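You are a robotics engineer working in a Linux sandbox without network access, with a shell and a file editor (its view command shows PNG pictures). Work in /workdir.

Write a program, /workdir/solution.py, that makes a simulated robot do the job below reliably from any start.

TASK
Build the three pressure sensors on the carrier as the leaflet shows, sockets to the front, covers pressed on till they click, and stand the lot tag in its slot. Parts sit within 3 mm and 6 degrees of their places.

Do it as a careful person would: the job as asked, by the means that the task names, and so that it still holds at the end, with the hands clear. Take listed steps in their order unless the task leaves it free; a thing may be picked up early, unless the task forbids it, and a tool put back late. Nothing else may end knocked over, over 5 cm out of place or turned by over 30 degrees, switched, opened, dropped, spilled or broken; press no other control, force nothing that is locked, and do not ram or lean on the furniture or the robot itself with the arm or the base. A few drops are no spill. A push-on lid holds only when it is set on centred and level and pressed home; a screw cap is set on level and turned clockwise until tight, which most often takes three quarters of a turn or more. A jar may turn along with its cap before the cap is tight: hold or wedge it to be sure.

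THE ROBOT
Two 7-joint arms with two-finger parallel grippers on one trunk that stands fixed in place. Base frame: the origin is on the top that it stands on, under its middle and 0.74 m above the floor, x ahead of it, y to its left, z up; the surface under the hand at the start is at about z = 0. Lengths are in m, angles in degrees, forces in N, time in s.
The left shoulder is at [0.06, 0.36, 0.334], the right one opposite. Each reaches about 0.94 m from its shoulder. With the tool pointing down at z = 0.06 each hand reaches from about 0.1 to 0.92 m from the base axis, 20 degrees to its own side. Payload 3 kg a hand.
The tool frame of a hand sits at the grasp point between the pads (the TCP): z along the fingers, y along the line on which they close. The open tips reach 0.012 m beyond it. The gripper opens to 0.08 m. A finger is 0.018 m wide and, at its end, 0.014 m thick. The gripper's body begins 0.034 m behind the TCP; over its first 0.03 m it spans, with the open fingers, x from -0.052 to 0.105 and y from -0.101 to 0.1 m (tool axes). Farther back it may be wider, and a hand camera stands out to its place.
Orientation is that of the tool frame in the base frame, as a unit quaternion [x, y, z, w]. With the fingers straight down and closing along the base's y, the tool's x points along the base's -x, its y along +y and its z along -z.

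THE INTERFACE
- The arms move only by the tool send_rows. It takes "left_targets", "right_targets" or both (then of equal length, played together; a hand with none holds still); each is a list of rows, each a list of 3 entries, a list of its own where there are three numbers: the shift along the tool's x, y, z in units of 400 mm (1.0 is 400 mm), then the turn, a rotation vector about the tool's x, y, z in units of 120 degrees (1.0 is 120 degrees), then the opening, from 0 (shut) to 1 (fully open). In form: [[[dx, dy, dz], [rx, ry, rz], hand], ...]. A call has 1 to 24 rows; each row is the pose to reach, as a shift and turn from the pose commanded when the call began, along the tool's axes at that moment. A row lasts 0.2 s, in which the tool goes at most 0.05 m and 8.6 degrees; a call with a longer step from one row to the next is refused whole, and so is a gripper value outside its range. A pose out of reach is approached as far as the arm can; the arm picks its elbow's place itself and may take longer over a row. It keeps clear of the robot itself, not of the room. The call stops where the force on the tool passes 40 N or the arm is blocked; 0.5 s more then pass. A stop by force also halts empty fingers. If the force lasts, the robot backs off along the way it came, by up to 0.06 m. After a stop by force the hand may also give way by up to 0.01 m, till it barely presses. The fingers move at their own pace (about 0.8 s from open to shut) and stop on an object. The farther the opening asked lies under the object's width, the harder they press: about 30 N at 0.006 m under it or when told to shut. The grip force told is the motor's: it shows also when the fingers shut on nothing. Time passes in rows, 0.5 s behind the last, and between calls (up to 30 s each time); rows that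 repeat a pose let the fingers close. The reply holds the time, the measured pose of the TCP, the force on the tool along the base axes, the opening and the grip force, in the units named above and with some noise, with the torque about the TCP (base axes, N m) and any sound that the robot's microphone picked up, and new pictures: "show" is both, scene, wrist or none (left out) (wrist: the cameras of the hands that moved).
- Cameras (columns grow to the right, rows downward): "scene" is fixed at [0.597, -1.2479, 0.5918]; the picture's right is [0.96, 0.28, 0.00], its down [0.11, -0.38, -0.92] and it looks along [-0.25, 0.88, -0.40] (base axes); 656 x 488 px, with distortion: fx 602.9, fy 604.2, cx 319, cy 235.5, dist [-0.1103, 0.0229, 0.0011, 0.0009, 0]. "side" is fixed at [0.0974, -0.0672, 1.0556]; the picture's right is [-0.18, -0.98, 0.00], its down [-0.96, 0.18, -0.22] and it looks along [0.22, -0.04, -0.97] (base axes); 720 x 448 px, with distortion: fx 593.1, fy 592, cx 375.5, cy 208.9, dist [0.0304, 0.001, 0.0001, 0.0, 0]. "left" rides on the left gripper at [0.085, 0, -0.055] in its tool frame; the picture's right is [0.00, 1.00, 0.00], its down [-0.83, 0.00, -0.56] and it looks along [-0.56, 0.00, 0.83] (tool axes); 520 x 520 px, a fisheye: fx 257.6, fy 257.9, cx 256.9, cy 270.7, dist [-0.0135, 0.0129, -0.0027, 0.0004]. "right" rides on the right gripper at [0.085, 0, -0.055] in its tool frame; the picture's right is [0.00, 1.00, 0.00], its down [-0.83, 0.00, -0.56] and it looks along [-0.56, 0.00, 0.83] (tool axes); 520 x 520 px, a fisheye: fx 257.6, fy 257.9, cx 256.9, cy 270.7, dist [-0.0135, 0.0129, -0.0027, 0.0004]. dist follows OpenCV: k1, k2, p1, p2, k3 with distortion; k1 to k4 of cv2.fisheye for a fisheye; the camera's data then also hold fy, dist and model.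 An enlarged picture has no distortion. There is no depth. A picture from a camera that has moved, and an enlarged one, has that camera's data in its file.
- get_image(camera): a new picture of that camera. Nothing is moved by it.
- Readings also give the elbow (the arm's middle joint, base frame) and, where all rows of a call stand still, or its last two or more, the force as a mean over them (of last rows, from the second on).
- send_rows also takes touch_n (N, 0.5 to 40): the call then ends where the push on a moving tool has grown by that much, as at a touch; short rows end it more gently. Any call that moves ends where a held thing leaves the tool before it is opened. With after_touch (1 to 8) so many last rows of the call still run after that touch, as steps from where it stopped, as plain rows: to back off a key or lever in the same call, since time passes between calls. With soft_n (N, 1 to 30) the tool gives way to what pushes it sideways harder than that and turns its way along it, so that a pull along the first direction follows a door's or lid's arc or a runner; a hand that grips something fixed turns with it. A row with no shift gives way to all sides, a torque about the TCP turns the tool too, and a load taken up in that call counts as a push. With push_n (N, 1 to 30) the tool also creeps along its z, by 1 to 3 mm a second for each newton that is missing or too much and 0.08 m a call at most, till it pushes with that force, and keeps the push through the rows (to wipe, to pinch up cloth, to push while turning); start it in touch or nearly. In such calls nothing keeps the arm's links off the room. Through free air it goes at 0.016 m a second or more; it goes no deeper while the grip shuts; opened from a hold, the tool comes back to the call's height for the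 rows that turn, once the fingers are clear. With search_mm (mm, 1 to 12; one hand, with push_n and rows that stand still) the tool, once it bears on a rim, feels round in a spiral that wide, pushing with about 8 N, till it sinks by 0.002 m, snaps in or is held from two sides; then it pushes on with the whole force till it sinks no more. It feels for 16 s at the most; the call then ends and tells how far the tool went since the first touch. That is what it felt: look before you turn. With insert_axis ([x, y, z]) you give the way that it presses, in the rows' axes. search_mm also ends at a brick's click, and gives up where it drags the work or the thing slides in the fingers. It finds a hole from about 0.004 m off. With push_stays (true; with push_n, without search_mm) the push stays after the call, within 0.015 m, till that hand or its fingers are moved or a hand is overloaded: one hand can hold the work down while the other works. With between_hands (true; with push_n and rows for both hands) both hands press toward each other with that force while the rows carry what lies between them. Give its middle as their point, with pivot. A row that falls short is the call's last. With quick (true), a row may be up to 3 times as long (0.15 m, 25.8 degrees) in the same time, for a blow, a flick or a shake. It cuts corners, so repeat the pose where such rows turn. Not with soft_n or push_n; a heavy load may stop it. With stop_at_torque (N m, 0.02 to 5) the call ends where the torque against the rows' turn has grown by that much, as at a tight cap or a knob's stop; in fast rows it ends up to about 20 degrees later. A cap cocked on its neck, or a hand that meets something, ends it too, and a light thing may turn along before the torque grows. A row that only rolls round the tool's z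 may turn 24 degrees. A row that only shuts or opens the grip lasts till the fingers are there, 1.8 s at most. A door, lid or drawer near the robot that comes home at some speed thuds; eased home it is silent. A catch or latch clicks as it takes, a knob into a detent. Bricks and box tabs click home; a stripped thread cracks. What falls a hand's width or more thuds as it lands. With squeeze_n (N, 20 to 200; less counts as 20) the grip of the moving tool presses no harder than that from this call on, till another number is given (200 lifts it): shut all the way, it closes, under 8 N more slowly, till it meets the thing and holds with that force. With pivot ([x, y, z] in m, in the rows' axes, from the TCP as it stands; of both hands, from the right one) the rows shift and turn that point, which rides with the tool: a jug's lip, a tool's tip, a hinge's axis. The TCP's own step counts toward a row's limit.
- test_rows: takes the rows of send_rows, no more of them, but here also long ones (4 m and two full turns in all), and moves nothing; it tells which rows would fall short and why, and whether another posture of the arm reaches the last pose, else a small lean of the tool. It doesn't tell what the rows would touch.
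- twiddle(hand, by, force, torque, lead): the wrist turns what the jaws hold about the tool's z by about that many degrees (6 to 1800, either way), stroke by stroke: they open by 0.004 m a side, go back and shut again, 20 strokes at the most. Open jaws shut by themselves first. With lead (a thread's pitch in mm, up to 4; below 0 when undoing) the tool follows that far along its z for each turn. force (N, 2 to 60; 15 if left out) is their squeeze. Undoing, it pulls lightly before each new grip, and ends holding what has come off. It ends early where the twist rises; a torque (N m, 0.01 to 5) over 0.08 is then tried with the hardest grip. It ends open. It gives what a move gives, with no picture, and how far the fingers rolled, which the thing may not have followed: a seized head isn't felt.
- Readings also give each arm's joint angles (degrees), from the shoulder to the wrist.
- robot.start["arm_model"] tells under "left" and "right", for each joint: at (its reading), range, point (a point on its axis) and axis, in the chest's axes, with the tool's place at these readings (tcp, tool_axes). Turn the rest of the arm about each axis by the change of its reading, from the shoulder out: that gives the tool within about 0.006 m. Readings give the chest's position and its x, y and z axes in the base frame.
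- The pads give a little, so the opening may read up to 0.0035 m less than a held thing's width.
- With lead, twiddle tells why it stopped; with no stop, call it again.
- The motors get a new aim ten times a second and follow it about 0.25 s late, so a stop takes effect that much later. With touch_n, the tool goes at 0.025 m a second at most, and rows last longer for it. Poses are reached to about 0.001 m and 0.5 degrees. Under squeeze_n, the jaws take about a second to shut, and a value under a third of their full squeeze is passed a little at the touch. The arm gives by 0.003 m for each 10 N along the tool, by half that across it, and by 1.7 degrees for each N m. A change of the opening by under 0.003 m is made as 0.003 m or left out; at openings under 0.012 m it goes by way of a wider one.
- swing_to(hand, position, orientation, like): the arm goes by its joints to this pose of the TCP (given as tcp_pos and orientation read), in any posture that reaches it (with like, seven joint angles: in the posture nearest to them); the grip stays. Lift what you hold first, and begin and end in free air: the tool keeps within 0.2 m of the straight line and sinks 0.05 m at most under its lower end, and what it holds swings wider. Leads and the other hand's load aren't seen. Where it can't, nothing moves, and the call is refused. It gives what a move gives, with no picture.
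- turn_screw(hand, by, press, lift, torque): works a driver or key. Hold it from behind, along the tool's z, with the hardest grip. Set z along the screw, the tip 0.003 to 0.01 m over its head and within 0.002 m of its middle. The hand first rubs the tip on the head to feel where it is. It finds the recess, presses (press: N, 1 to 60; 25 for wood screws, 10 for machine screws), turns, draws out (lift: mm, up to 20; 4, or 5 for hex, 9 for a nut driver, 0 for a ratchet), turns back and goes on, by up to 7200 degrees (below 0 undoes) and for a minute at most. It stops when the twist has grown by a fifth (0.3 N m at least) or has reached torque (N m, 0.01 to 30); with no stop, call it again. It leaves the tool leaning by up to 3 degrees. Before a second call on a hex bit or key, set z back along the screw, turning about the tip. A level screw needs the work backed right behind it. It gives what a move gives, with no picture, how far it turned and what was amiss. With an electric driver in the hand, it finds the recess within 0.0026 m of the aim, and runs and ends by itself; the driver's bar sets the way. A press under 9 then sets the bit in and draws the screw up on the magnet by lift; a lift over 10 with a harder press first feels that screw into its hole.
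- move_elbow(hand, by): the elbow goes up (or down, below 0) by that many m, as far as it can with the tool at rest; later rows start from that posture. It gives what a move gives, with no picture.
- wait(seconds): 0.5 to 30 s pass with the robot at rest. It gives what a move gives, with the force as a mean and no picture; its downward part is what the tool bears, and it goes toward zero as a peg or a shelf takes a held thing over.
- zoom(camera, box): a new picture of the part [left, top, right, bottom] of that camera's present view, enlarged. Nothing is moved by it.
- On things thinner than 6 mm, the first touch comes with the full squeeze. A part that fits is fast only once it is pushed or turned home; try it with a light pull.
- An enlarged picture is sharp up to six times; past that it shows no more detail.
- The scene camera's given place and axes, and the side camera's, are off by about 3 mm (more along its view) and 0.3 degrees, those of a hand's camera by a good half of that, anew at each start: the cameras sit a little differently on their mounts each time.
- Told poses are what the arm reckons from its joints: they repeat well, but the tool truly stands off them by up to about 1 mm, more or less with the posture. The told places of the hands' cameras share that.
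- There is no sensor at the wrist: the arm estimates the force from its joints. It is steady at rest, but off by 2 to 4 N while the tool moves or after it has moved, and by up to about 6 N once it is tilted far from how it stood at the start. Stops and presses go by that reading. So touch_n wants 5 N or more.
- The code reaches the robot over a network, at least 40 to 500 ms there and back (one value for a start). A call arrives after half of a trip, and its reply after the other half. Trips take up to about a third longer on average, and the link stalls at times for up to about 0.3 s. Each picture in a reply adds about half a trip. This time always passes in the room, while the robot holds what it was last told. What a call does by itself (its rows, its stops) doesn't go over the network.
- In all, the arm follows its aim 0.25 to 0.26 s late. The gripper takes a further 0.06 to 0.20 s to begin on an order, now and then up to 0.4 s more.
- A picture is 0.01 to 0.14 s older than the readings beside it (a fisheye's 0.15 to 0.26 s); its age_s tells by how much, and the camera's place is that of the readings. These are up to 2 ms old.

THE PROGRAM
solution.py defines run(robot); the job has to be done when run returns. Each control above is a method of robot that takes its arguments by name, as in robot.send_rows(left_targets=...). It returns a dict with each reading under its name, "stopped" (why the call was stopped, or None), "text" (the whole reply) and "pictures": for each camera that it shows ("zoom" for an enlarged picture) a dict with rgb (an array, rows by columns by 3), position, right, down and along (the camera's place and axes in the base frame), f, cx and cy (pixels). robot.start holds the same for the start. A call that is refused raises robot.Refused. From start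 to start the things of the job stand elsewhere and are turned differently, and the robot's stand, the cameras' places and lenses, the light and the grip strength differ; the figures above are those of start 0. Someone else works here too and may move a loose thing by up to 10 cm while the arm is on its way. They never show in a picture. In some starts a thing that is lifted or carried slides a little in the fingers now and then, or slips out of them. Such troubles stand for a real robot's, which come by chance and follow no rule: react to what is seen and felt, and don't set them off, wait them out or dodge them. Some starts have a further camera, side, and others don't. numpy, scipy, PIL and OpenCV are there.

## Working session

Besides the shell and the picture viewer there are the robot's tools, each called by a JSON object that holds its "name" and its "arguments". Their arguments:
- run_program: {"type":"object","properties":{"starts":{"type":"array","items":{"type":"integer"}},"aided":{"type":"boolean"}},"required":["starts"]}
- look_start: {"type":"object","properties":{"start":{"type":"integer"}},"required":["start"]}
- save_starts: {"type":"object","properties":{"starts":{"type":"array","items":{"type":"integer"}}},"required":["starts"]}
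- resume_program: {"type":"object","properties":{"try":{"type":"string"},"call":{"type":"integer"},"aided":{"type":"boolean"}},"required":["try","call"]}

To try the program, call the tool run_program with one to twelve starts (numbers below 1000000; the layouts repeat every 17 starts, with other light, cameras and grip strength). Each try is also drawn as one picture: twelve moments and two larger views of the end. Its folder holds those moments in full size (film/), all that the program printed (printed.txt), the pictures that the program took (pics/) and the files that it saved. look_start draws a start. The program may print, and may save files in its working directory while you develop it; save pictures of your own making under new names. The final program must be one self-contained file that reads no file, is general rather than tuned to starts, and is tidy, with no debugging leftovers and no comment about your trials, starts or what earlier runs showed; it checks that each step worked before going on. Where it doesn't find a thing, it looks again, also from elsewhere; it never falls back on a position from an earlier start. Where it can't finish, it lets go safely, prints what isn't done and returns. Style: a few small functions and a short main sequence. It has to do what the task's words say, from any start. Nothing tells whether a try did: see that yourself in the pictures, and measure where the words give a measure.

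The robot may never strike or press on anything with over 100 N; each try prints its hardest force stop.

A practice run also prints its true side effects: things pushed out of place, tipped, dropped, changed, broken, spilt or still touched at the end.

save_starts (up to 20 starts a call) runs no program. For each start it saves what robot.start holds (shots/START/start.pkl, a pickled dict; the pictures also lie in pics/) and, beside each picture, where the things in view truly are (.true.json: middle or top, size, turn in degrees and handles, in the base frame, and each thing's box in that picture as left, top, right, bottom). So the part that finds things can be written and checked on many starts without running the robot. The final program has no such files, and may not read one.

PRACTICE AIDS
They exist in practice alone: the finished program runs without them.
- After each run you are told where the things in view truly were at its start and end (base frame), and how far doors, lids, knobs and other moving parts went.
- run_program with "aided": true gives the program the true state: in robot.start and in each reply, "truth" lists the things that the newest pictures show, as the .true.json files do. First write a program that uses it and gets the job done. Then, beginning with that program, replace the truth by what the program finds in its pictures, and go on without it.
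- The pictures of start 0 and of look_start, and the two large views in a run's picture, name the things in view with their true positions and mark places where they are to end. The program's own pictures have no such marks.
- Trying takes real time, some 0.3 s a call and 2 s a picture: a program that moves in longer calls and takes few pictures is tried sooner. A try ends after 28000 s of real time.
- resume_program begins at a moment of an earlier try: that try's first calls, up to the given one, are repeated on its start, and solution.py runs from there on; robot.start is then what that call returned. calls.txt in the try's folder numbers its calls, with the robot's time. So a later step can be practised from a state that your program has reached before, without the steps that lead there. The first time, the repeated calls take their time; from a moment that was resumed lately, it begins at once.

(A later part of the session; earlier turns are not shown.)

View /workdir/v/a.png

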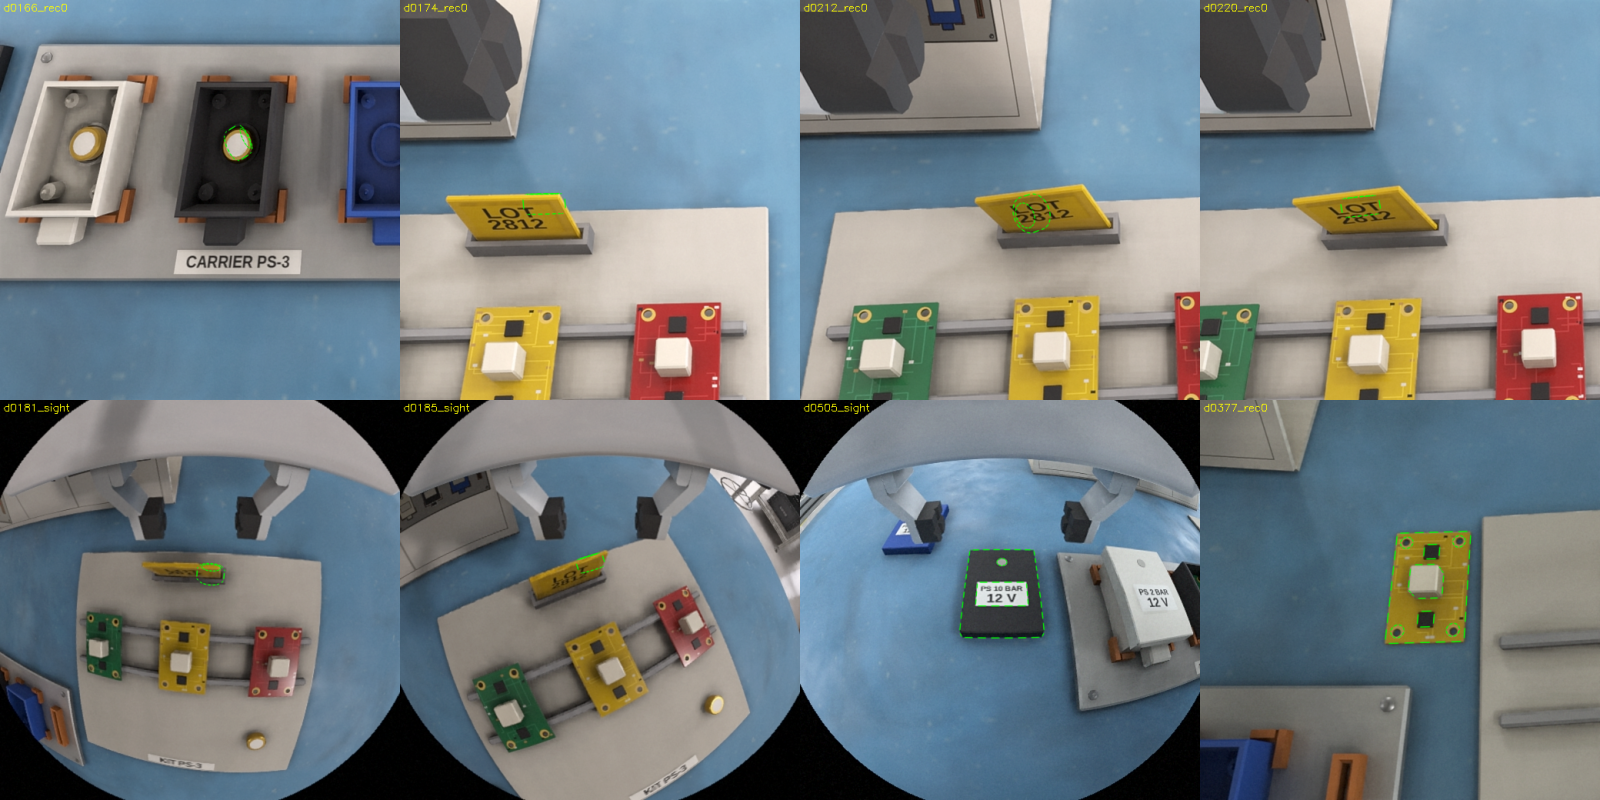

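```bash
cd /workdir; wc -l dev/p*.py dev/dbg*.py dev/drop.py; cat dev/build.sh; cat dev/p1_shapes.py
```

```text
  194 dev/p1_shapes.py
  161 dev/p2_vision.py
  135 dev/p3_hand.py
  309 dev/p4_job.py
  362 dev/p5_plan.py
   12 dev/dbg0.py
   75 dev/dbg1.py
   35 dev/drop.py
 1283 total
#!/bin/bash
cd /workdir/dev
if [ "$1" = final ]; then cat p1_shapes.py p2_vision.py p3_hand.py p4_job.py p5_plan.py > ../solution.py
else cat p1_shapes.py p2_vision.py p3_hand.py p4_job.py p5_plan.py dbg0.py dbg1.py $1 > ../solution.py; fi
cd /tmp && python3 -c "
import runpy; runpy.run_path('/workdir/solution.py')"
"""Builds the three pressure sensors on the carrier and stands the lot tag in its slot.

Lengths are in mm, angles in degrees, poses are 4 x 4 matrices. A thing's frame lies in the middle
of its foot, with x to the back, y to the left and z up. Things are found by laying their outlines
over the pictures of the hand cameras.
"""
from dataclasses import dataclass
from functools import cached_property
from itertools import product

import cv2
import numpy as np
from numpy.lib.stride_tricks import sliding_window_view
from numpy.linalg import inv, norm
from scipy.spatial import ConvexHull
from scipy.spatial.transform import Rotation

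# ---------------------------------------------------------------- geometry

UP = np.array([0, 0, 1.0])


def pose(x=0, y=0, z=0, yaw=0, pitch=0, roll=0):
    T = np.eye(4)
    T[:3, :3] = Rotation.from_euler("ZYX", [yaw, pitch, roll], degrees=True).as_matrix()
    T[:3, 3] = x, y, z
    return T


def turned(vector):
    T = np.eye(4)
    T[:3, :3] = Rotation.from_rotvec(vector, degrees=True).as_matrix()
    return T


def about(point, vector):
    return pose(*point) @ turned(vector) @ pose(*-point)


def unit(vector):
    return vector / norm(vector)


def rotation(a, b):
    """The rotation vector that takes the direction a to b."""
    axis = np.cross(a, b)
    return axis / (norm(axis) + 1e-9) * np.degrees(np.arctan2(norm(axis), a @ b))


def tilt(T):
    return np.degrees(np.arccos(T[2, 2].clip(-1, 1)))


def carry(T, points):
    return points @ T[:3, :3].T + T[:3, 3]


def turn_between(A, B):
    """The rotation vector from A to B, in A's axes."""
    return Rotation.from_matrix(A[:3, :3].T @ B[:3, :3]).as_rotvec(degrees=True)


def is_near(A, B, distance, angle):
    return norm(A[:3, 3] - B[:3, 3]) < distance and norm(turn_between(A, B)) < angle


def grid(reach, step):
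    ticks = np.arange(-reach, reach + step / 2, step)
    return np.array([(x, y, 0) for x, y in product(ticks, ticks)])


def oblong(x0, x1, y0, y1, z):
    return np.array([(x0, y0, z), (x1, y0, z), (x1, y1, z), (x0, y1, z)], float)


def circle(radius, z, x=0, y=0, n=16):
    a = np.arange(n) * 2 * np.pi / n
    radius *= 1 + (np.pi / n) ** 2 / 3
    return np.stack([x + radius * np.cos(a), y + radius * np.sin(a), z + 0 * a], 1)


def block(x0, x1, y0, y1, z0, z1, chamfer=0.0):
    return np.vstack([oblong(x0 + i, x1 - i, y0 + j, y1 - j, z)
                      for i, j, k in chamfer * (1 - np.eye(3)) for z in (z0 + k, z1 - k)])


def stack(x0, x1, y0, y1, *levels):
    """The corners of an oblong body, given as (inset, height) of its levels."""
    return np.vstack([oblong(x0 + i, x1 - i, y0 + i, y1 - i, z) for i, z in levels])


def pieces(a, b, length):
    ends = np.linspace(a, b, 2 + int(norm(b - a) / length))
    return list(zip(ends, ends[1:]))


class Shape:
    """Convex bodies, with closed lines marked on them. Walls stand for a body that is hollow."""

    def __init__(self, bodies, marks=(), walls=None, piece=9.3):
        edges, faces = [], []
        for body in bodies:
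            hull = ConvexHull(body)
            for (i, k), j in np.ndenumerate(hull.neighbors):
                a, b = body[np.delete(hull.simplices[i], k)]
                if i < j and norm(b - a) > 1.7 and not np.allclose(*hull.equations[[i, j]], atol=1e-3):
                    edges += pieces(a, b, piece)
                    faces += [hull.equations[[i, j]]] * (len(edges) - len(faces))
        for mark in marks:
            edges += [p for a, b in zip(mark, np.roll(mark, 1, 0)) for p in pieces(a, b, piece)]
        faces += [[(0, 0, 0, 1), (0, 0, 0, -1)]] * (len(edges) - len(faces))
        self.edges, self.faces = np.array(edges), np.array(faces)
        self.solids = [np.unique(ConvexHull(b).equations.round(5), axis=0) for b in walls or bodies]
        self.corners = np.vstack(bodies)
        self.points = np.vstack([self.edges.reshape(-1, 3), *(walls or [])])
        self.boxes = [((b.min(0) + b.max(0)) / 2, np.ptp(b, axis=0)) for b in bodies + (walls or [])]
        self.middle, self.size = self.boxes[0]
        rim = self.edges[self.faces[:, 0, :3].any(1)].mean(1)
        self.skin = self.middle + 0.85 * (rim[(abs(rim - self.middle) <= self.size / 2 + 0.1).all(1)] - self.middle)

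    def hides(self, T, points, eye):
        points, eye = carry(inv(T), points), carry(inv(T), eye)
        hidden = np.zeros(len(points), bool)
        for planes in self.solids:
            a, b = (p @ planes[:, :3].T + planes[:, 3] + 0.15 for p in (points, eye))
            crossing = a / (a - b + 1e-9)
            enter = np.where(a > 0, np.where(b > 0, 2, crossing), 0).max(1)
            hidden |= enter < np.where((a <= 0) & (b > 0), crossing, 1).min(1)
        return hidden

    def outline(self, T, eye, others=()):
        """The pieces of its silhouette and of its marks that neither it nor the others hide."""
        facing = self.faces @ np.append(carry(inv(T), eye), 1) > 0
        edges = carry(T, self.edges[facing[:, 0] != facing[:, 1]])
        for shape, place in [(self, T), *others]:
            near_ends = 0.6 * edges + 0.4 * edges.mean(1, keepdims=True)
            edges = edges[~shape.hides(place, near_ends.reshape(-1, 3), eye).reshape(-1, 2).any(1)]
        return edges

    def lowest(self, T):
        return carry(T, self.corners)[:, 2].min()

    def gaps(self, points):
        """How near each point, given in its frame, comes to it; below 0 inside."""
        return np.min([(points @ planes[:, :3].T + planes[:, 3]).max(1) for planes in self.solids], 0)

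    def pinches(self, turns):
        """Where it can be pinched: the middle, the axis, the width, and the points at which both sides are solid."""
        for (middle, size), axis, turn in product(self.boxes, np.eye(3), turns):
            ticks = [np.linspace(-s / 2, s / 2, 3 + int(s)) if s else [0] for s in size * (1 - axis)]
            points = carry(pose(*middle, turn), np.array(list(product(*ticks))))
            width, axis = size @ axis, carry(pose(yaw=turn), axis)
            points = points[np.maximum(*(self.gaps(points + side * width * axis) for side in (0.5, -0.5))) < 0.3]
            if len(points) and width < 76:
                yield middle, axis, width, points


def meet(a, A, b, B, margin):
    """Whether two shapes come nearer than the margin."""
    p, q = carry(A, a.corners), carry(B, b.corners)
    return (np.maximum(p.min(0) - q.max(0), q.min(0) - p.max(0)).max() < margin
            and min(a.gaps(carry(inv(A) @ B, b.points)).min(), b.gaps(carry(inv(B) @ A, a.points)).min()) < margin)


def mirrored(body):
    return [body * (i, j, 1) for i, j in product((1, -1), (1, -1))]


PLATE, NESTS, SLOT = 8, (90, 0, -90), -149
BRACKET = [np.vstack([block(23.5, 39.5, 24.5, 29.5, PLATE, 12.8), oblong(23.5, 39.5, 26, 29.5, 15)]),
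           np.vstack([block(34.5, 39.5, 13.5, 24.5, PLATE, 12.8), oblong(36, 39.5, 13.5, 24.5, 15)])]
CARRIER = Shape([stack(-67, 60, -170, 144, (0, 0), (0, PLATE - 1), (1, PLATE)),
                 block(-29, 29, SLOT - 6, SLOT + 6, PLATE, 18)]
                + [b + (0, y, 0) for leg in BRACKET for b in mirrored(leg) for y in NESTS],
                [oblong(-26.6, 26.6, SLOT - 3.1, SLOT + 3.1, 18)], piece=17)
SOCKET = block(-48, -32, -10, 10, 8, 19.6, 1.5)
POST = np.vstack([circle(radius, z, 23.65, 13.75, n=6) for radius, z in ((3.7, 3), (3.7, 13), (0.7, 17))])
HOUSING = Shape([stack(-34, 34, -24, 24, (1, 0), (0, 1), (0, 27), (1, 28)), SOCKET],
                [oblong(-31, 31, -21, 21, 28), circle(11.8, 7)],
                [SOCKET, block(-33, 33, -23, 23, 0, 3), block(-34, -31, -23, 23, 1, 27)]
                + mirrored(block(-33, 33, 21, 23, 0, 28))[:2] + mirrored(block(31, 33, -23, 23, 0, 28))[::2] + mirrored(POST))
COVER = Shape([stack(-37.3, 37.3, -27.3, 27.3, (0, 0), (0, 9), (1, 10))],
              [oblong(-18, 2, -18, 18, 10), circle(4, 10, x=22, n=8), oblong(-34.6, 34.6, -24.6, 24.6, 0)],
              [stack(-37.3, 37.3, -27.3, 27.3, (0, 5.6), (0, 9), (1, 10))]
              + mirrored(block(-37.3, 37.3, 24.6, 27.3, 0, 9))[:2] + mirrored(block(34.6, 37.3, -27.3, 27.3, 0, 9))[::2])
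BOARD = Shape([block(-29.25, 29.25, -19.25, 19.25, 0, 1.6), block(-7, 7, -7, 7, 0.6, 13.7, 1)],
              mirrored(circle(3.3, 1.6, 23.65, 13.75, n=8)) + mirrored(oblong(14, 22, -4, 4, 2.3))[::2])
CELL = Shape([np.vstack([circle(7.9, 0), circle(9, 1.1), circle(9, 7.9), circle(7.9, 9)])], [circle(6.2, 9)])
TAG = Shape([block(-1.5, 1.5, -25, 25, 0, 42, 0.6)])
LEAFLET = Shape([np.vstack([block(0, 193, -210, 210, 0, 3), oblong(132, 138, -210, 210, 265)])], piece=20)
FINGER = Shape([block(-9, 9, 0, 14, -9, 12), np.vstack([oblong(-9, 9, 5, 14, -9), block(-10.5, 10.5, 12, 26, -37, -26)])])
PALM = Shape([np.vstack([oblong(-22, 22, -100, 100, -35), block(-32, 32, -102, 102, -100, -55)]),
              block(-50, 50, -50, 50, -300, -100)], piece=15)
CAMERAS = Shape([block(65, 105, -20, 20, -78, -40), block(-52.5, -30, -21, 21, -82, -45.5)], piece=6)
```

```bash
cd /workdir; cat dev/p2_vision.py
```

```text
# ---------------------------------------------------------------- vision

TABLE_BLUE = np.array([72, 113, 150])
CELL_SIZE = 4
TABLE_GRID = grid(660, CELL_SIZE).reshape(331, 331, 3) + (360, 0, 0)
PAINTS = {  # ranges of hue, saturation and value, in the light in which the table is TABLE_BLUE
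    "white": ((-60, 300), (0, 0.2), (115, 999)), "black": ((-60, 300), (0, 0.45), (0, 115)),
    "blue": ((216, 250), (0.55, 1), (0, 999)), "red": ((-30, 14), (0.45, 1), (0, 999)),
    "green": ((85, 175), (0.3, 1), (0, 999)), "yellow": ((34, 65), (0.4, 1), (0, 999)),
    "brass": ((25, 65), (0.2, 1), (0, 999)), "orange": ((12, 33), (0.45, 1), (0, 999)),
    "table": ((195, 216), (0.25, 0.8), (60, 999))}


class View:
    """One picture of a hand camera, with the (shape, pose) pairs that stand in its way."""

    def __init__(self, picture, offset, screens):
        self.camera, self.screens = picture, screens
        self.eye = 1000 * picture["position"] + offset
        self.axes = np.array([picture[k] for k in ("right", "down", "along")])
        self.rgb = cv2.GaussianBlur(picture["rgb"].astype(np.float32), (0, 0), 0.7)

    def project(self, points):
        c, p = self.camera, (points - self.eye) @ self.axes.T
        scale = 1 / np.maximum(p[..., 2], 1e-3)
        if c.get("model") == "fisheye":
            side = np.hypot(p[..., 0], p[..., 1]) + 1e-9
            angle = np.arctan2(side, p[..., 2])
            scale = np.where(angle < 1.08, angle * np.polyval([*c["dist"][::-1], 1], angle ** 2), 9) / side
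        return p[..., :2] * scale[..., None] * (c["f"], c.get("fy", c["f"])) + (c["cx"], c["cy"])

    def shows(self, points):
        uv = self.project(points)
        return ((uv > 3) & (uv < np.array(self.rgb.shape[1::-1]) - 4)).all(-1)

    def colours(self, points):
        uv = self.project(points).astype(np.float32).reshape(len(points), -1, 2)
        return cv2.remap(self.rgb, uv, None, cv2.INTER_LINEAR, borderMode=cv2.BORDER_REPLICATE).reshape(points.shape)

    def contrast(self, points, side):
        """From 0 to 1: how much the picture differs on the two sides of the points."""
        a, b = self.colours(points + side), self.colours(points - side)
        change = norm(a - b, axis=-1) / ((a + b).mean(-1) / 2 + 25)
        return change / (change + 0.4)

    @cached_property
    def gains(self):
        near = TABLE_GRID[norm(TABLE_GRID[..., :2] - self.eye[:2], axis=2) < 250]
        colours = self.colours(near[self.shows(near)])
        blueness = (colours[:, 2] - colours[:, 0]) / (colours.sum(1) + 30)
        low, high = np.percentile(blueness, [60, 90])
        return TABLE_BLUE / np.median(colours[(blueness >= low) & (blueness <= high)], 0)

    def match_light(self, other, points):
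        self.gains = other.gains * other.colours(points).mean(0) / self.colours(points).mean(0)

    def painted(self, points, paint, shade=1):
        rgb = (self.colours(points) * self.gains / shade).astype(np.float32).reshape(len(points), -1, 3)
        hsv = cv2.cvtColor(rgb, cv2.COLOR_RGB2HSV).reshape(points.shape)
        hsv[..., 0] = (hsv[..., 0] + 60) % 360 - 60
        low, high = np.array(PAINTS[paint]).T
        return ((hsv >= low) & (hsv <= high)).all(-1) & self.shows(points)

    def pixel(self, point):
        return norm(point - self.eye) / self.camera["f"]

    def outline(self, shape, T, others=()):
        """The pieces of outline in sight, and for each the direction across it and the line of sight."""
        edges = shape.outline(T, self.eye, [*self.screens, *others])
        edges = edges[self.shows(edges).all(1)]
        across = np.cross(edges[:, 0] - self.eye, edges[:, 1] - self.eye)
        return edges, across / norm(across, axis=1, keepdims=True)

    def nearest_edges(self, edges, across, reach):
        """How far across each piece an edge of the picture lies, and how strong that is."""
        step = max(0.7 * self.pixel(edges.mean((0, 1))), reach / 8)
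        ticks = np.arange(-int(2 * reach / step) - 3, int(2 * reach / step) + 4) * step
        along = np.linspace(edges[:, 0], edges[:, 1], 9, axis=1)[:, 1:-1]
        profile = self.colours(along[:, :, None] + ticks[:, None] * across[:, None, None]).mean(1)
        slope = norm(profile[:, 2:] - profile[:, :-2], axis=2)
        before, here, after = slope[:, :-2], slope[:, 1:-1], slope[:, 2:]
        strength = here * (here >= np.maximum(before, after)) / (profile[:, 2:-2].mean(2) + 25)
        best = np.arange(len(edges)), (strength * np.exp(-(ticks[2:-2] / reach) ** 2 / 2)).argmax(1)
        fine = (before - after)[best] / np.minimum((before - 2 * here + after)[best], -1e-6) / 2
        return ticks[2:-2][best[1]] + step * fine.clip(-0.5, 0.5), strength[best]


def patches(mask, size):
    """The middles of the patches of about this size in a mask of the table, the clearest first."""
    mask = cv2.morphologyEx(np.float32(mask), cv2.MORPH_CLOSE, np.ones([int(0.25 * size / CELL_SIZE) * 2 + 1] * 2))
    inner, outer = (cv2.GaussianBlur(mask, (0, 0), share * size / CELL_SIZE) for share in (0.35, 0.7))
    score = inner - outer
    peaks = (score == cv2.dilate(score, np.ones((7, 7)))) & (score > 0.03)
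    return TABLE_GRID[peaks][np.argsort(-score[peaks])]


def fit(views, shape, T, slack, others=(), reach=2.5, axes=np.eye(3)):
    """The pose near T that lays the outline on the pictures' edges, and the share of it that then lies on one.

    slack is how far it may shift along and turn about the axes.
    """
    finest, moved = max(0.45, *(1.2 * view.pixel(carry(T, shape.middle)) for view in views)), np.zeros(6)
    for reach in np.geomspace(max(reach, finest), finest, 5).tolist() + [finest]:
        seen = [view.outline(shape, T, others) for view in views]
        seen = [(*outline, *view.nearest_edges(*outline, reach)) for view, outline in zip(views, seen) if len(outline[0]) > 5]
        if not seen:
            return T, 0.0
        edges, across, off, strength = map(np.concatenate, zip(*seen))
        middle = carry(T, shape.middle)
        J = np.hstack([across @ axes, np.radians(np.cross(edges.mean(1) - middle, across)) @ axes])
        prior, step = np.diag(1 / np.square(slack)), np.zeros(6)
        for spread in (1, 0.6, 0.4, 0.4):
            weight = strength / (strength + 0.15) / ((off - J @ step) ** 2 + (spread * reach) ** 2)
            step = np.linalg.solve(J.T * weight @ J + prior, J.T * weight @ off - prior @ moved)
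        T = pose(*axes @ step[:3]) @ about(middle, axes @ step[3:]) @ T
        moved += step
    return T, np.mean(np.exp(-((off - J @ step) / finest * 1.5) ** 2) * np.minimum(1, strength / 0.1))


def best(findings):
    return max(findings, key=lambda finding: finding[1], default=(np.eye(4), 0.0))


def hunt(view, shape, poses, shifts, step, slack, others=(), axes=np.eye(3)):
    """Tries each of the poses at each of the shifts, and fits the best few."""
    trials = []
    for T in poses:
        edges, across = view.outline(shape, T)
        if len(edges) > 5:
            score = view.contrast(edges.mean(1) + shifts[:, None], across * max(0.7 * step, view.pixel(T[:3, 3]))).mean(1)
            trials.append((pose(*shifts[score.argmax()]) @ T, score.max()))
    return best(fit([view], shape, T, slack, others, 1.2 * step, axes) for T, _ in ranked(trials)[:4])


def ranked(findings):
    return sorted(findings, key=lambda finding: -finding[1])


def guesses(view, shape, spot, painted, reach=36, attitudes=200):
    """Poses of any attitude near the spot in which the shape would look like the picture, the likeliest first."""
    step, spins = 2 if shape is CELL else 3, np.arange(0, 360, 10)
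    frame, distance = pose(*spot) @ turned(rotation(UP, view.eye - spot)), norm(view.eye - spot)
    n, m = int(52 / step), int(reach / step)
    plane = carry(frame, grid((n + m) * step, step)).reshape(2 * (n + m) + 1, -1, 3)
    weight = 0.5 + 0.5 * cv2.dilate(painted(plane).astype(np.float32), np.ones((3, 3)))
    maps = [view.contrast(plane, frame[:3, :3] @ side) * weight - 0.25 for side in circle(0.7 * step, 0, n=24)]
    windows = sliding_window_view(np.float32(maps), (2 * m + 1, 2 * m + 1), (1, 2))
    trials = []
    for k in np.arange(0.5, attitudes):
        T = pose(pitch=np.degrees(np.arccos(1 - 2 * k / attitudes))) @ pose(yaw=137.5 * k) @ pose(*-shape.middle)
        edges = shape.outline(T, distance * UP)
        ends = edges @ (1, 1j, 0) / (1 - edges[..., 2] / distance) * np.exp(1j * np.radians(spins))[:, None, None]
        middles, along = ends.mean(2) / step + n + n * 1j, ends[..., 1] - ends[..., 0]
        index = np.rint([np.angle(along * 1j) * 12 / np.pi, middles.real, middles.imag]).astype(int)
        score = np.einsum("seij,e->sij", windows[tuple(index)], np.float32(abs(along[0])))
        s, i, j = np.unravel_index(score.argmax(), score.shape)
        shift = about(view.eye, rotation(spot - view.eye, plane[n + i, n + j] - view.eye))
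        trials.append((shift @ frame @ pose(yaw=spins[s]) @ T, score.max()))
    return [T for T, _ in ranked(trials)]
```

```bash
cd /workdir; cat dev/p3_hand.py dev/p4_job.py
```

```text
# ---------------------------------------------------------------- hands

DOWN = pose(pitch=180)
BASES = {"left": np.array([60, 360]), "right": np.array([60, -360])}
LANE = 395  # with its wrist at this x, a hand can turn and travel sideways, clear of its own arm and of the leaflet
ROOMY, CRAMPED = 330, 268  # how far from its foot an arm likes to have its wrist, and how far it must
HIGH = 330  # above everything on the table


class Trouble(Exception):
    """A step that did not work."""


def between(A, B, step):
    """Poses on the straight way from A to B, a row apart."""
    shift, turn = B[:3, 3] - A[:3, 3], turn_between(A, B)
    count = 1 + int(max(norm(shift) / step, norm(turn) / 7))
    return [pose(*shift * share) @ A @ turned(turn * share) for share in np.arange(1, count + 1) / count]


def raised(T, by):
    return pose(z=by) @ T


def wrist(T):
    return carry(T, np.array([0, 0, -210]))[:2]


def route(A, B):
    """The corners of the way from A to B."""
    if is_near(A, B, 40, 25):
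        return [B]
    return [pose(LANE - max(wrist(T)[0], T[0, 3] - 45)) @ T for T in (A, B)] + [B]


def hand_shapes(T, width):
    return [(PALM, T), (FINGER, T @ pose(y=width / 2)), (FINGER, T @ pose(y=-width / 2, yaw=180))]


class Hand:
    def __init__(self, robot, side):
        self.robot, self.side, self.outward = robot, side, np.sign(BASES[side][1])
        self.part = self.load = self.span = None  # what it holds, its pose in the tool's frame, its width there
        self.clicked = self.parked = False
        self.read(robot.start)
        self.opening, self.camera_error = min(80, self.width), np.zeros(3)
        self.first_picture, self.first_pose = robot.start["pictures"][side], self.pose

    def read(self, reply):
        self.pose = pose(*1000 * np.array(reply[self.side + "_tcp_pos"]))
        self.pose[:3, :3] = Rotation.from_quat(reply[self.side + "_orientation"]).as_matrix()
        self.width = 1000 * reply[self.side + "_gripper_width"]
        self.force = np.array(reply[self.side + "_wrist_force"])
        self.twisted = abs(reply[self.side + "_joint angles"][2]) > 30
        self.stopped, self.parked = reply["stopped"], False
        self.clicked |= "snap" in reply["text"]
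        if self.part:
            self.part.pose = self.pose @ self.load
            if "left the tool" in reply["text"] or not max(0.4, self.span - 4.5) < self.width < self.span + 3:
                self.part = None
                raise Trouble("it is not between the fingers")

    def rows(self, poses):
        return {self.side + "_targets": [[(carry(inv(self.pose), T[:3, 3]) / 400).tolist(),
                                          (turn_between(self.pose, T) / 120).tolist(), self.opening / 80] for T in poses]}

    def reaches(self, poses, spare):
        """Whether it can go from pose to pose, with this much to spare towards the arm's foot."""
        inward = [spare * unit(BASES[self.side] - T[:2, 3]) for T in poses]
        rows = self.rows([pose(*shift) @ T for shift, T in zip(inward, poses)])
        try:
            return "every row is in reach" in self.robot.test_rows(**rows)["text"]
        except self.robot.Refused:
            return False

    def room(self, T):
        return norm(wrist(T) - BASES[self.side])

    def move(self, *goals, step=35, **options):
        """Goes straight from pose to pose, and tells whether it got there."""
        path = [T for A, B in zip((self.pose, *goals), goals) for T in between(A, B, step)]
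        for first in range(0, len(path), 24):
            poses = path[first:first + 24]
            self.read(self.robot.send_rows(**self.rows(poses), **options))
            if self.stopped or not is_near(self.pose, poses[-1], 8, 1.5):
                return False
        return True

    def travel(self, goal):
        if not self.move(*route(self.pose, goal)):
            raise Trouble(self.stopped or f"the {self.side} hand fell short")

    def feel_to(self, *goals, step=5):
        return self.move(*goals, step=step, touch_n=8)

    def feel_round(self):
        """Feels in a spiral for the hole that what it holds has just missed."""
        self.read(self.robot.send_rows(**self.rows([self.pose] * 3), push_n=10, search_mm=4,
                                       insert_axis=(-self.pose[2, :3]).tolist()))

    def rise_to(self, height):
        if self.pose[2, 3] < height:
            self.move(raised(self.pose, height - self.pose[2, 3]))

    def swing(self, goal):
        """Goes to the goal from high above, where the arm takes a posture with its elbow up."""
        top, (x, y) = raised(goal, HIGH - goal[2, 3]), wrist(goal) - BASES[self.side]
        heading = -self.outward * np.degrees(np.arctan2(y, x))
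        start = pose(max(0, LANE - wrist(self.pose)[0]), 0, max(0, HIGH - self.pose[2, 3])) @ self.pose
        if self.move(start) or self.pose[2, 3] > HIGH - 15:
            self.read(self.robot.swing_to(hand=self.side, position=(top[:3, 3] / 1000).tolist(),
                                          orientation=Rotation.from_matrix(top[:3, :3]).as_quat().tolist(),
                                          like=[heading, -30, 0, 150, 0, 70, heading]))
        if not is_near(self.pose, top, 20, 5):
            self.travel(top)
        self.move(goal)

    def set_fingers(self, opening):
        self.opening = min(80, opening)
        self.read(self.robot.send_rows(**self.rows([self.pose])))

    def look(self, at=None, radius=65):
        """The camera's view; with a point given, an enlarged one of what lies round it."""
        self.read(self.robot.wait(seconds=0.5))
        if at is None:
            picture = self.robot.get_image(camera=self.side)["pictures"][self.side]
        else:
            lens, at = View(self.first_picture, 0, []), carry(self.first_pose @ inv(self.pose), at)
            half = min(200, radius / lens.pixel(at))
            middle = lens.project(at).clip(half, len(lens.rgb) - half)
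            box = np.hstack([middle - half, middle + half]).astype(int).tolist()
            picture = self.robot.zoom(camera=self.side, box=box)["pictures"]["zoom"]
        return View(picture, self.pose[:3, :3] @ self.camera_error, hand_shapes(self.pose, self.width))


# ---------------------------------------------------------------- the things


def held(tips, x=0, yaw=0, lean=0):
    """The tool's pose in a part's frame, with the finger tips this high above the part's foot."""
    return pose(x, 0, tips + 12 * np.cos(np.radians(lean)) + 9 * np.sin(np.radians(abs(lean))), yaw, lean) @ DOWN


@dataclass(eq=False)
class Kind:
    shape: Shape
    painted: float = 1  # the least share of it that shows its paint
    width: float = 0  # between the fingers, as it is set in
    entry: float = 0  # how high above its seat it may first touch something
    grips: tuple = ()  # those with which it can be set in, the best first
    turns: tuple = (0,)  # those about z that leave it the same
    shade: float = 1  # how bright it looks, for its paint


@dataclass(eq=False)
class Thing:
    name: str
    kind: Kind
    paint: str = None
    hand: Hand = None
    host: "Thing" = None
    seat: np.ndarray = None  # in the host's frame
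    pose: np.ndarray = None  # where it was last seen
    done: bool = False
    tried: tuple = ()  # the tool's poses at which it was gripped

    @property
    def shape(self):
        return self.kind.shape

    @property
    def middle(self):
        return carry(self.pose, self.shape.middle)

    @property
    def goal(self):
        return self.host.pose @ self.seat


HOUSINGS = Kind(HOUSING, 0.65, 48, 7, [held(11), *(held(10, 21, lean=lean) for lean in (15, 25, 35, 45))], shade=0.55)
CELLS = Kind(CELL, 0.4, 18, 4, [held(4.2, yaw=90)], range(-180, 180, 5))
BOARDS = Kind(BOARD, 0.45, 14, 15, [held(4.5, yaw=90), held(4.5, yaw=-90)])
COVERS = Kind(COVER, 0.85, 54.6, 7, [held(2), held(2, -12), held(2, -24), held(2, -24, lean=-10),
                                     *(held(1.5, 15, lean=lean) for lean in (20, 35))])
TAGS = Kind(TAG, 0.4, 50, 10, [held(26, lean=lean) for lean in (0, 15, 25)], (0, 180))


class Bench:
    """What is known of the table. The parts are listed in the order of the leaflet's steps."""

    def __init__(self, left, right):
        self.hands = left, right
        self.carrier = Thing("carrier", Kind(CARRIER), pose=pose(), done=True)
        self.leaflet = Thing("leaflet", Kind(LEAFLET))
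        housings = [Thing(f"{paint} housing", HOUSINGS, paint, left, self.carrier, pose(0, y, PLATE))
                    for paint, y in zip(("white", "black", "blue"), NESTS)]
        cells = [Thing(f"cell of the {h.name}", CELLS, "brass", right, h, pose(z=3.5)) for h in housings]
        boards = [Thing(f"{paint} board", BOARDS, paint, right, h, pose(z=13))
                  for paint, h in zip(("red", "green", "yellow"), housings)]
        covers = [Thing(f"{h.paint} cover", COVERS, h.paint, left, h, pose(z=22.4)) for h in housings]
        tag = Thing("lot tag", TAGS, "yellow", right, self.carrier, pose(0, SLOT, PLATE, 90))
        self.parts = [*housings[::-1], *cells, *boards, *covers, tag]
        self.bare = np.zeros(TABLE_GRID.shape[:2], bool)

    def around(self, thing):
        return [(t.shape, t.pose) for t in (self.carrier, self.leaflet, *self.parts) if t.pose is not None and t is not thing]

    def off_middle(self, points):
        """How far to the side of the table's middle the points lie. The carrier stands in that middle."""
        return abs(points[..., 1] - self.carrier.pose[1, 3])

    @property
    def workspace(self):
        off_feet = norm(abs(TABLE_GRID[..., :2]) - BASES["left"], axis=2) > 100
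        return off_feet & (abs(TABLE_GRID[..., 0] - 360) < 320) & (self.off_middle(TABLE_GRID) < 590)

    def lookout(self, y, height=250):
        middle = self.carrier.pose[1, 3]
        return pose(370, np.clip(y, middle - 440, middle + 440), height, pitch=10) @ DOWN

    def park(self, hand):
        if not hand.parked:
            hand.swing(self.lookout(480 * hand.outward, HIGH))
            hand.parked = True

    def other(self, hand):
        return self.hands[hand is self.hands[0]]


# ---------------------------------------------------------------- finding

SURE = 0.42  # an outline that fits better than this is taken for the thing


def find_carrier(view, bench):
    spots = patches(view.painted(TABLE_GRID + 12 * UP, "orange") & bench.workspace, 250)
    poses = [pose(*spot, yaw) @ pose(y=45) for spot in spots[:1] for yaw in range(-20, 21, 2)]
    return hunt(view, CARRIER, poses, grid(42, 3), 3, (10, 10, 1, 0.1, 0.1, 5))


def find_leaflet(views):
    trials = [hunt(view, LEAFLET, [pose(x, y, 0, yaw) for x in (470, 545) for yaw in range(-12, 13, 3)],
                   grid(40, 5), 5, (20, 20, 1, 0.1, 0.1, 5))[0] for view in views for y in range(-300, 301, 75)]
    return max(trials, key=lambda T: sum(len(view.outline(LEAFLET, T)[0]) * fit([view], LEAFLET, T, [1] * 6)[1] for view in views))


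def tinted(view, part, bench, points):
    """Which of the points show the part's paint, other than on a thing that is known."""
    mask = view.painted(points, part.paint, part.kind.shade)
    for thing in bench.parts:
        if thing is not part and thing.pose is not None and thing.paint == part.paint:
            mask[mask] = ~thing.shape.hides(thing.pose, 2 * points[mask] - view.eye, view.eye)
    return mask


def spots_like(view, part, bench):
    lift = (5 + part.shape.middle[2]) * UP
    return patches(tinted(view, part, bench, TABLE_GRID + lift) & bench.workspace, np.median(part.shape.size)) + lift


def paint_share(view, part, T):
    return min(1, view.painted(carry(T, part.shape.skin), part.paint, part.kind.shade).mean() / part.kind.painted)


def likeness(view, part, T, quality, bench):
    loose = [(t.shape, t.pose) for t in bench.parts if t.pose is not None and t is not part and not t.done]
    in_sight = len(view.outline(part.shape, T, loose)[0]) / len(part.shape.outline(T, view.eye))
    return quality * paint_share(view, part, T) * min(1, in_sight / 0.7)


def level_under(view, part, T):
    """The height of what the part stands on: the table, the holder or the holder's rails."""
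    if view.painted(circle(part.shape.size.max() / 2 + 8, 0, *T[:2, 3]), "table").mean() > 0.3:
        return 0
    return 13 if part.kind is BOARDS else 6


def find_upright(view, part, bench):
    """The best place for the upright part in a wide view, and how like the part that looks."""
    shape, findings = part.shape, []
    spin, yaws, count = (0.01, [0], 24) if part.kind is CELLS else (8, range(-88, 89, 8), 6)
    taken = [t for t in bench.parts if t.pose is not None]
    spots = [spot for spot in spots_like(view, part, bench) if all(norm(spot - t.middle) > 20 for t in taken)]
    for spot in spots[:count]:
        T, _ = hunt(view, shape, [pose(*spot[:2], 5, yaw) for yaw in yaws], grid(12, 2), 2, (10, 10, 8, 0.1, 0.1, spin))
        sight, sink = T[:3, 3] - view.eye, T[2, 3] - level_under(view, part, T)
        T, quality = fit([view], shape, pose(*-sight * sink / sight[2]) @ T, (3, 3, 0.1, 0.1, 0.1, spin / 2))
        if all(norm(T[:2, 3] - t.pose[:2, 3]) > 17 for t in taken):
            findings.append((T, likeness(view, part, T, quality, bench)))
    return best(findings)


def survey(bench):
    """Looks over the whole table and notes where everything lies."""
    left, right = bench.hands
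    views = []
    for hand, y in ((right, -370), (left, 350), (left, 0)):
        hand.swing(bench.lookout(y))
        views.append(hand.look())
        bench.bare |= views[-1].painted(TABLE_GRID, "table")
    T, quality = find_carrier(views[-1], bench)
    if quality < SURE:
        raise Trouble("the carrier is nowhere to be seen")
    bench.carrier.pose, bench.leaflet.pose = T, find_leaflet(views)
    for part in sorted(bench.parts, key=lambda part: -part.shape.size.max()):
        T, sureness = best(find_upright(view, part, bench) for view in (views[part.hand is left], views[2]))
        part.pose = T if sureness > SURE else None


def calibrate(hand, bench):
    """Finds how far the camera is off its given place, by looking at the carrier from two sides."""
    carrier, rows, seen = bench.carrier, [], []
    bench.park(bench.other(hand))
    for yaw in (0, -90 * hand.outward):
        hand.travel(carrier.pose @ pose(z=80, yaw=yaw) @ DOWN)
        T, quality = hunt(hand.look(), CARRIER, [carrier.pose], grid(8, 2), 2, (5, 5, 5, 0.05, 0.05, 2), bench.around(carrier))
        if quality < SURE:
            raise Trouble("the carrier is not where it was seen")
        rows.append(np.hstack([np.eye(3)[:, :2], -hand.pose[:3, :3]]))
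        seen.append(T[:3, 3])
    solution = np.linalg.lstsq(np.vstack(rows), np.hstack(seen), rcond=None)[0]
    hand.camera_error = hand.camera_error + solution[2:]
    carrier.pose = pose(*np.append(solution[:2], 0) - T[:3, 3]) @ T


def face_up(T):
    axis = abs(T[2, :3]).argmax()
    return axis, np.sign(T[2, axis])


def laid_flat(shape, T):
    axis, sign = face_up(T)
    up = UP - T[2, 2] * T[:3, 2] if shape is CELL and axis < 2 else sign * T[:3, axis]
    return about(carry(T, shape.middle), rotation(up, UP)) @ T


def print_up(views, T):
    """The tag's outline is the same either way up; its print lies in its upper half."""
    flipped, word = T @ about(TAG.middle, (180, 0, 0)), grid(3.5, 0.5)[:, [2, 0, 1]] * (1, 3, 1) + (0, 0, 31.5)
    if tilt(T) < 35 or tilt(T) > 145:
        return min(T, flipped, key=tilt)
    return max(T, flipped, key=lambda U: sum(view.colours(carry(U, word))[:, 0].std() for view in views))


def merit(views, part, T, quality, bench):
    """How much of the pictures a pose explains."""
    shape, others = part.shape, bench.around(part)
    rays = np.vstack([view.outline(shape, T, others)[0] - view.eye for view in views])
    length = (norm(np.cross(rays[:, 0], rays[:, 1]), axis=1) / norm(rays[:, 0], axis=1)).sum()
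    possible = 0.3 if any(meet(shape, T, *other, -2.5) for other in others) else 1
    return length / (4 * np.sort(shape.size)[1:].sum()) * (quality - 0.3) * paint_share(views[0], part, T) * possible


def recognise(views, part, spot, bench):
    """The part's pose near the spot, however it lies, from two enlarged views."""
    shape, findings = part.shape, []
    poses = guesses(views[0], shape, spot, lambda points: tinted(views[0], part, bench, points))
    poses = [T for k, T in enumerate(poses) if k < 10 or sum(face_up(U) == face_up(T) for U in poses[:k]) < 3]
    poses += [T @ about(shape.middle, 180 * UP) for T in poses[:3]]
    for T, tipping, odds in [(T, 15, 1) for T in poses] + [(laid_flat(shape, T), 0.01, 1.2) for T in poses]:
        T, _ = fit(views[:1], shape, T, (10, 10, 10, tipping, tipping, 15), reach=4)
        T, quality = fit(views, shape, T, (10, 10, 10, tipping, tipping, 15), bench.around(part), 5)
        if shape.lowest(T) < 2.5:
            slack = (3, 3, 0.01, tipping / 5, tipping / 5, 3)
            T, quality = fit(views, shape, raised(T, -shape.lowest(T)), slack, bench.around(part))
        findings.append((T, odds * merit(views, part, T, quality, bench)))
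    T, worth = best(findings)
    return print_up(views, T) if shape is TAG else T, worth


def examine(part, spot, bench):
    """Looks at the spot from two sides."""
    hand, views = part.hand, []
    middle = bench.carrier.pose[1, 3]
    for side in (-90, 90):
        hand.travel(bench.lookout(np.clip(spot[1], middle - 350, middle + 350) + side * hand.outward))
        views.append(hand.look(spot, 90))
    views[1].match_light(hand.look(), spot + grid(30, 3))
    return recognise(views[::-1], part, spot, bench)


def search(part, bench):
    """Looks for the part where it was last seen, then all over the table."""
    hand, seen = part.hand, []
    last = [] if part.pose is None else [np.append(part.middle[:2], 8 + part.shape.middle[2])]
    for y in [spot[1] for spot in last] + [y * hand.outward for y in (150, 450, -150, -400)]:
        hand.swing(bench.lookout(y))
        spots, findings = list(spots_like(hand.look(), part, bench)), []
        near = [spot for spot in spots[:12] if last and norm(spot - last[0]) < 70]
        for spot in near[:2] + last + spots[:6]:
            if all(norm(spot - other) > 22 for other in seen) and best(findings)[1] < 0.35:
                seen.append(spot)
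                findings.append(examine(part, spot, bench))
        if best(findings)[1] > 0.17:
            part.pose = best(findings)[0]
            return
    raise Trouble("it is nowhere to be seen")


def sight(part, bench, sure):
    """Measures the part anew from close by."""
    view, upright = part.hand.look(), abs(part.pose[2, 2])
    spin = 0.01 if part.kind is CELLS and upright > 0.7 else 8
    tipping = 0.01 if is_near(part.pose, laid_flat(part.shape, part.pose), 9, 1) else 2
    poses = [about(part.middle, yaw * UP) @ part.pose for yaw in (-spin, 0, spin)]
    T, quality = hunt(view, part.shape, poses, grid(12, 2), 2, (10, 10, 0.2, tipping, tipping, spin), bench.around(part))
    if likeness(view, part, T, quality, bench) < sure:
        raise Trouble("it is not where it was seen")
    part.pose = T


def sight_host(view, part, bench):
    host = part.host
    T, quality = fit([view], host.shape, host.pose, (3, 3, 1, 0.05, 0.05, 1), bench.around(host), 1.8)
    if quality < 0.35:
        host.done = host is bench.carrier
        raise Trouble(f"the {host.name} is not where it was")
    host.pose = T


def sight_load(view, part):
    """Measures how the part lies between the fingers."""
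    hand = part.hand
    along_sight = (hand.pose @ pose(pitch=-50))[:3, :3]
    slack = (3, 1, 0.1, 0.1, 1, 0.1) if part.kind is CELLS else (5, 1, 5, 0.5, 8, 0.5)
    T, quality = fit([view], part.shape, hand.pose @ hand.load, slack, axes=along_sight)
    if quality < 0.6:
        poses = [hand.pose @ pose(pitch=pitch) @ hand.load for pitch in range(-24, 25, 6)]
        shifts = grid(14, 2)[:, [0, 2, 1]] @ hand.pose[:3, :3].T
        T, quality = best([(T, quality), hunt(view, part.shape, poses, shifts, 2, slack, axes=along_sight)])
    if quality < 0.35:
        raise Trouble("it can't be made out between the fingers")
    part.pose, hand.load = T, inv(hand.pose) @ T


def is_seated(part, bench):
    view = part.hand.look(carry(part.goal, part.shape.middle))
    sight_host(view, part, bench)
    slack = (2, 2, 0.1, 2, 2, 0.1) if part.kind is CELLS else (2, 2, 2, 2, 2, 2)
    poses = [pose(*shift) @ part.goal for shift in grid(1.2, 1.2)]
    part.pose, quality = hunt(view, part.shape, poses, np.zeros((1, 3)), 1.2, slack, bench.around(part))
    return quality > SURE and is_near(part.pose, part.goal, 2.2, 4)
```

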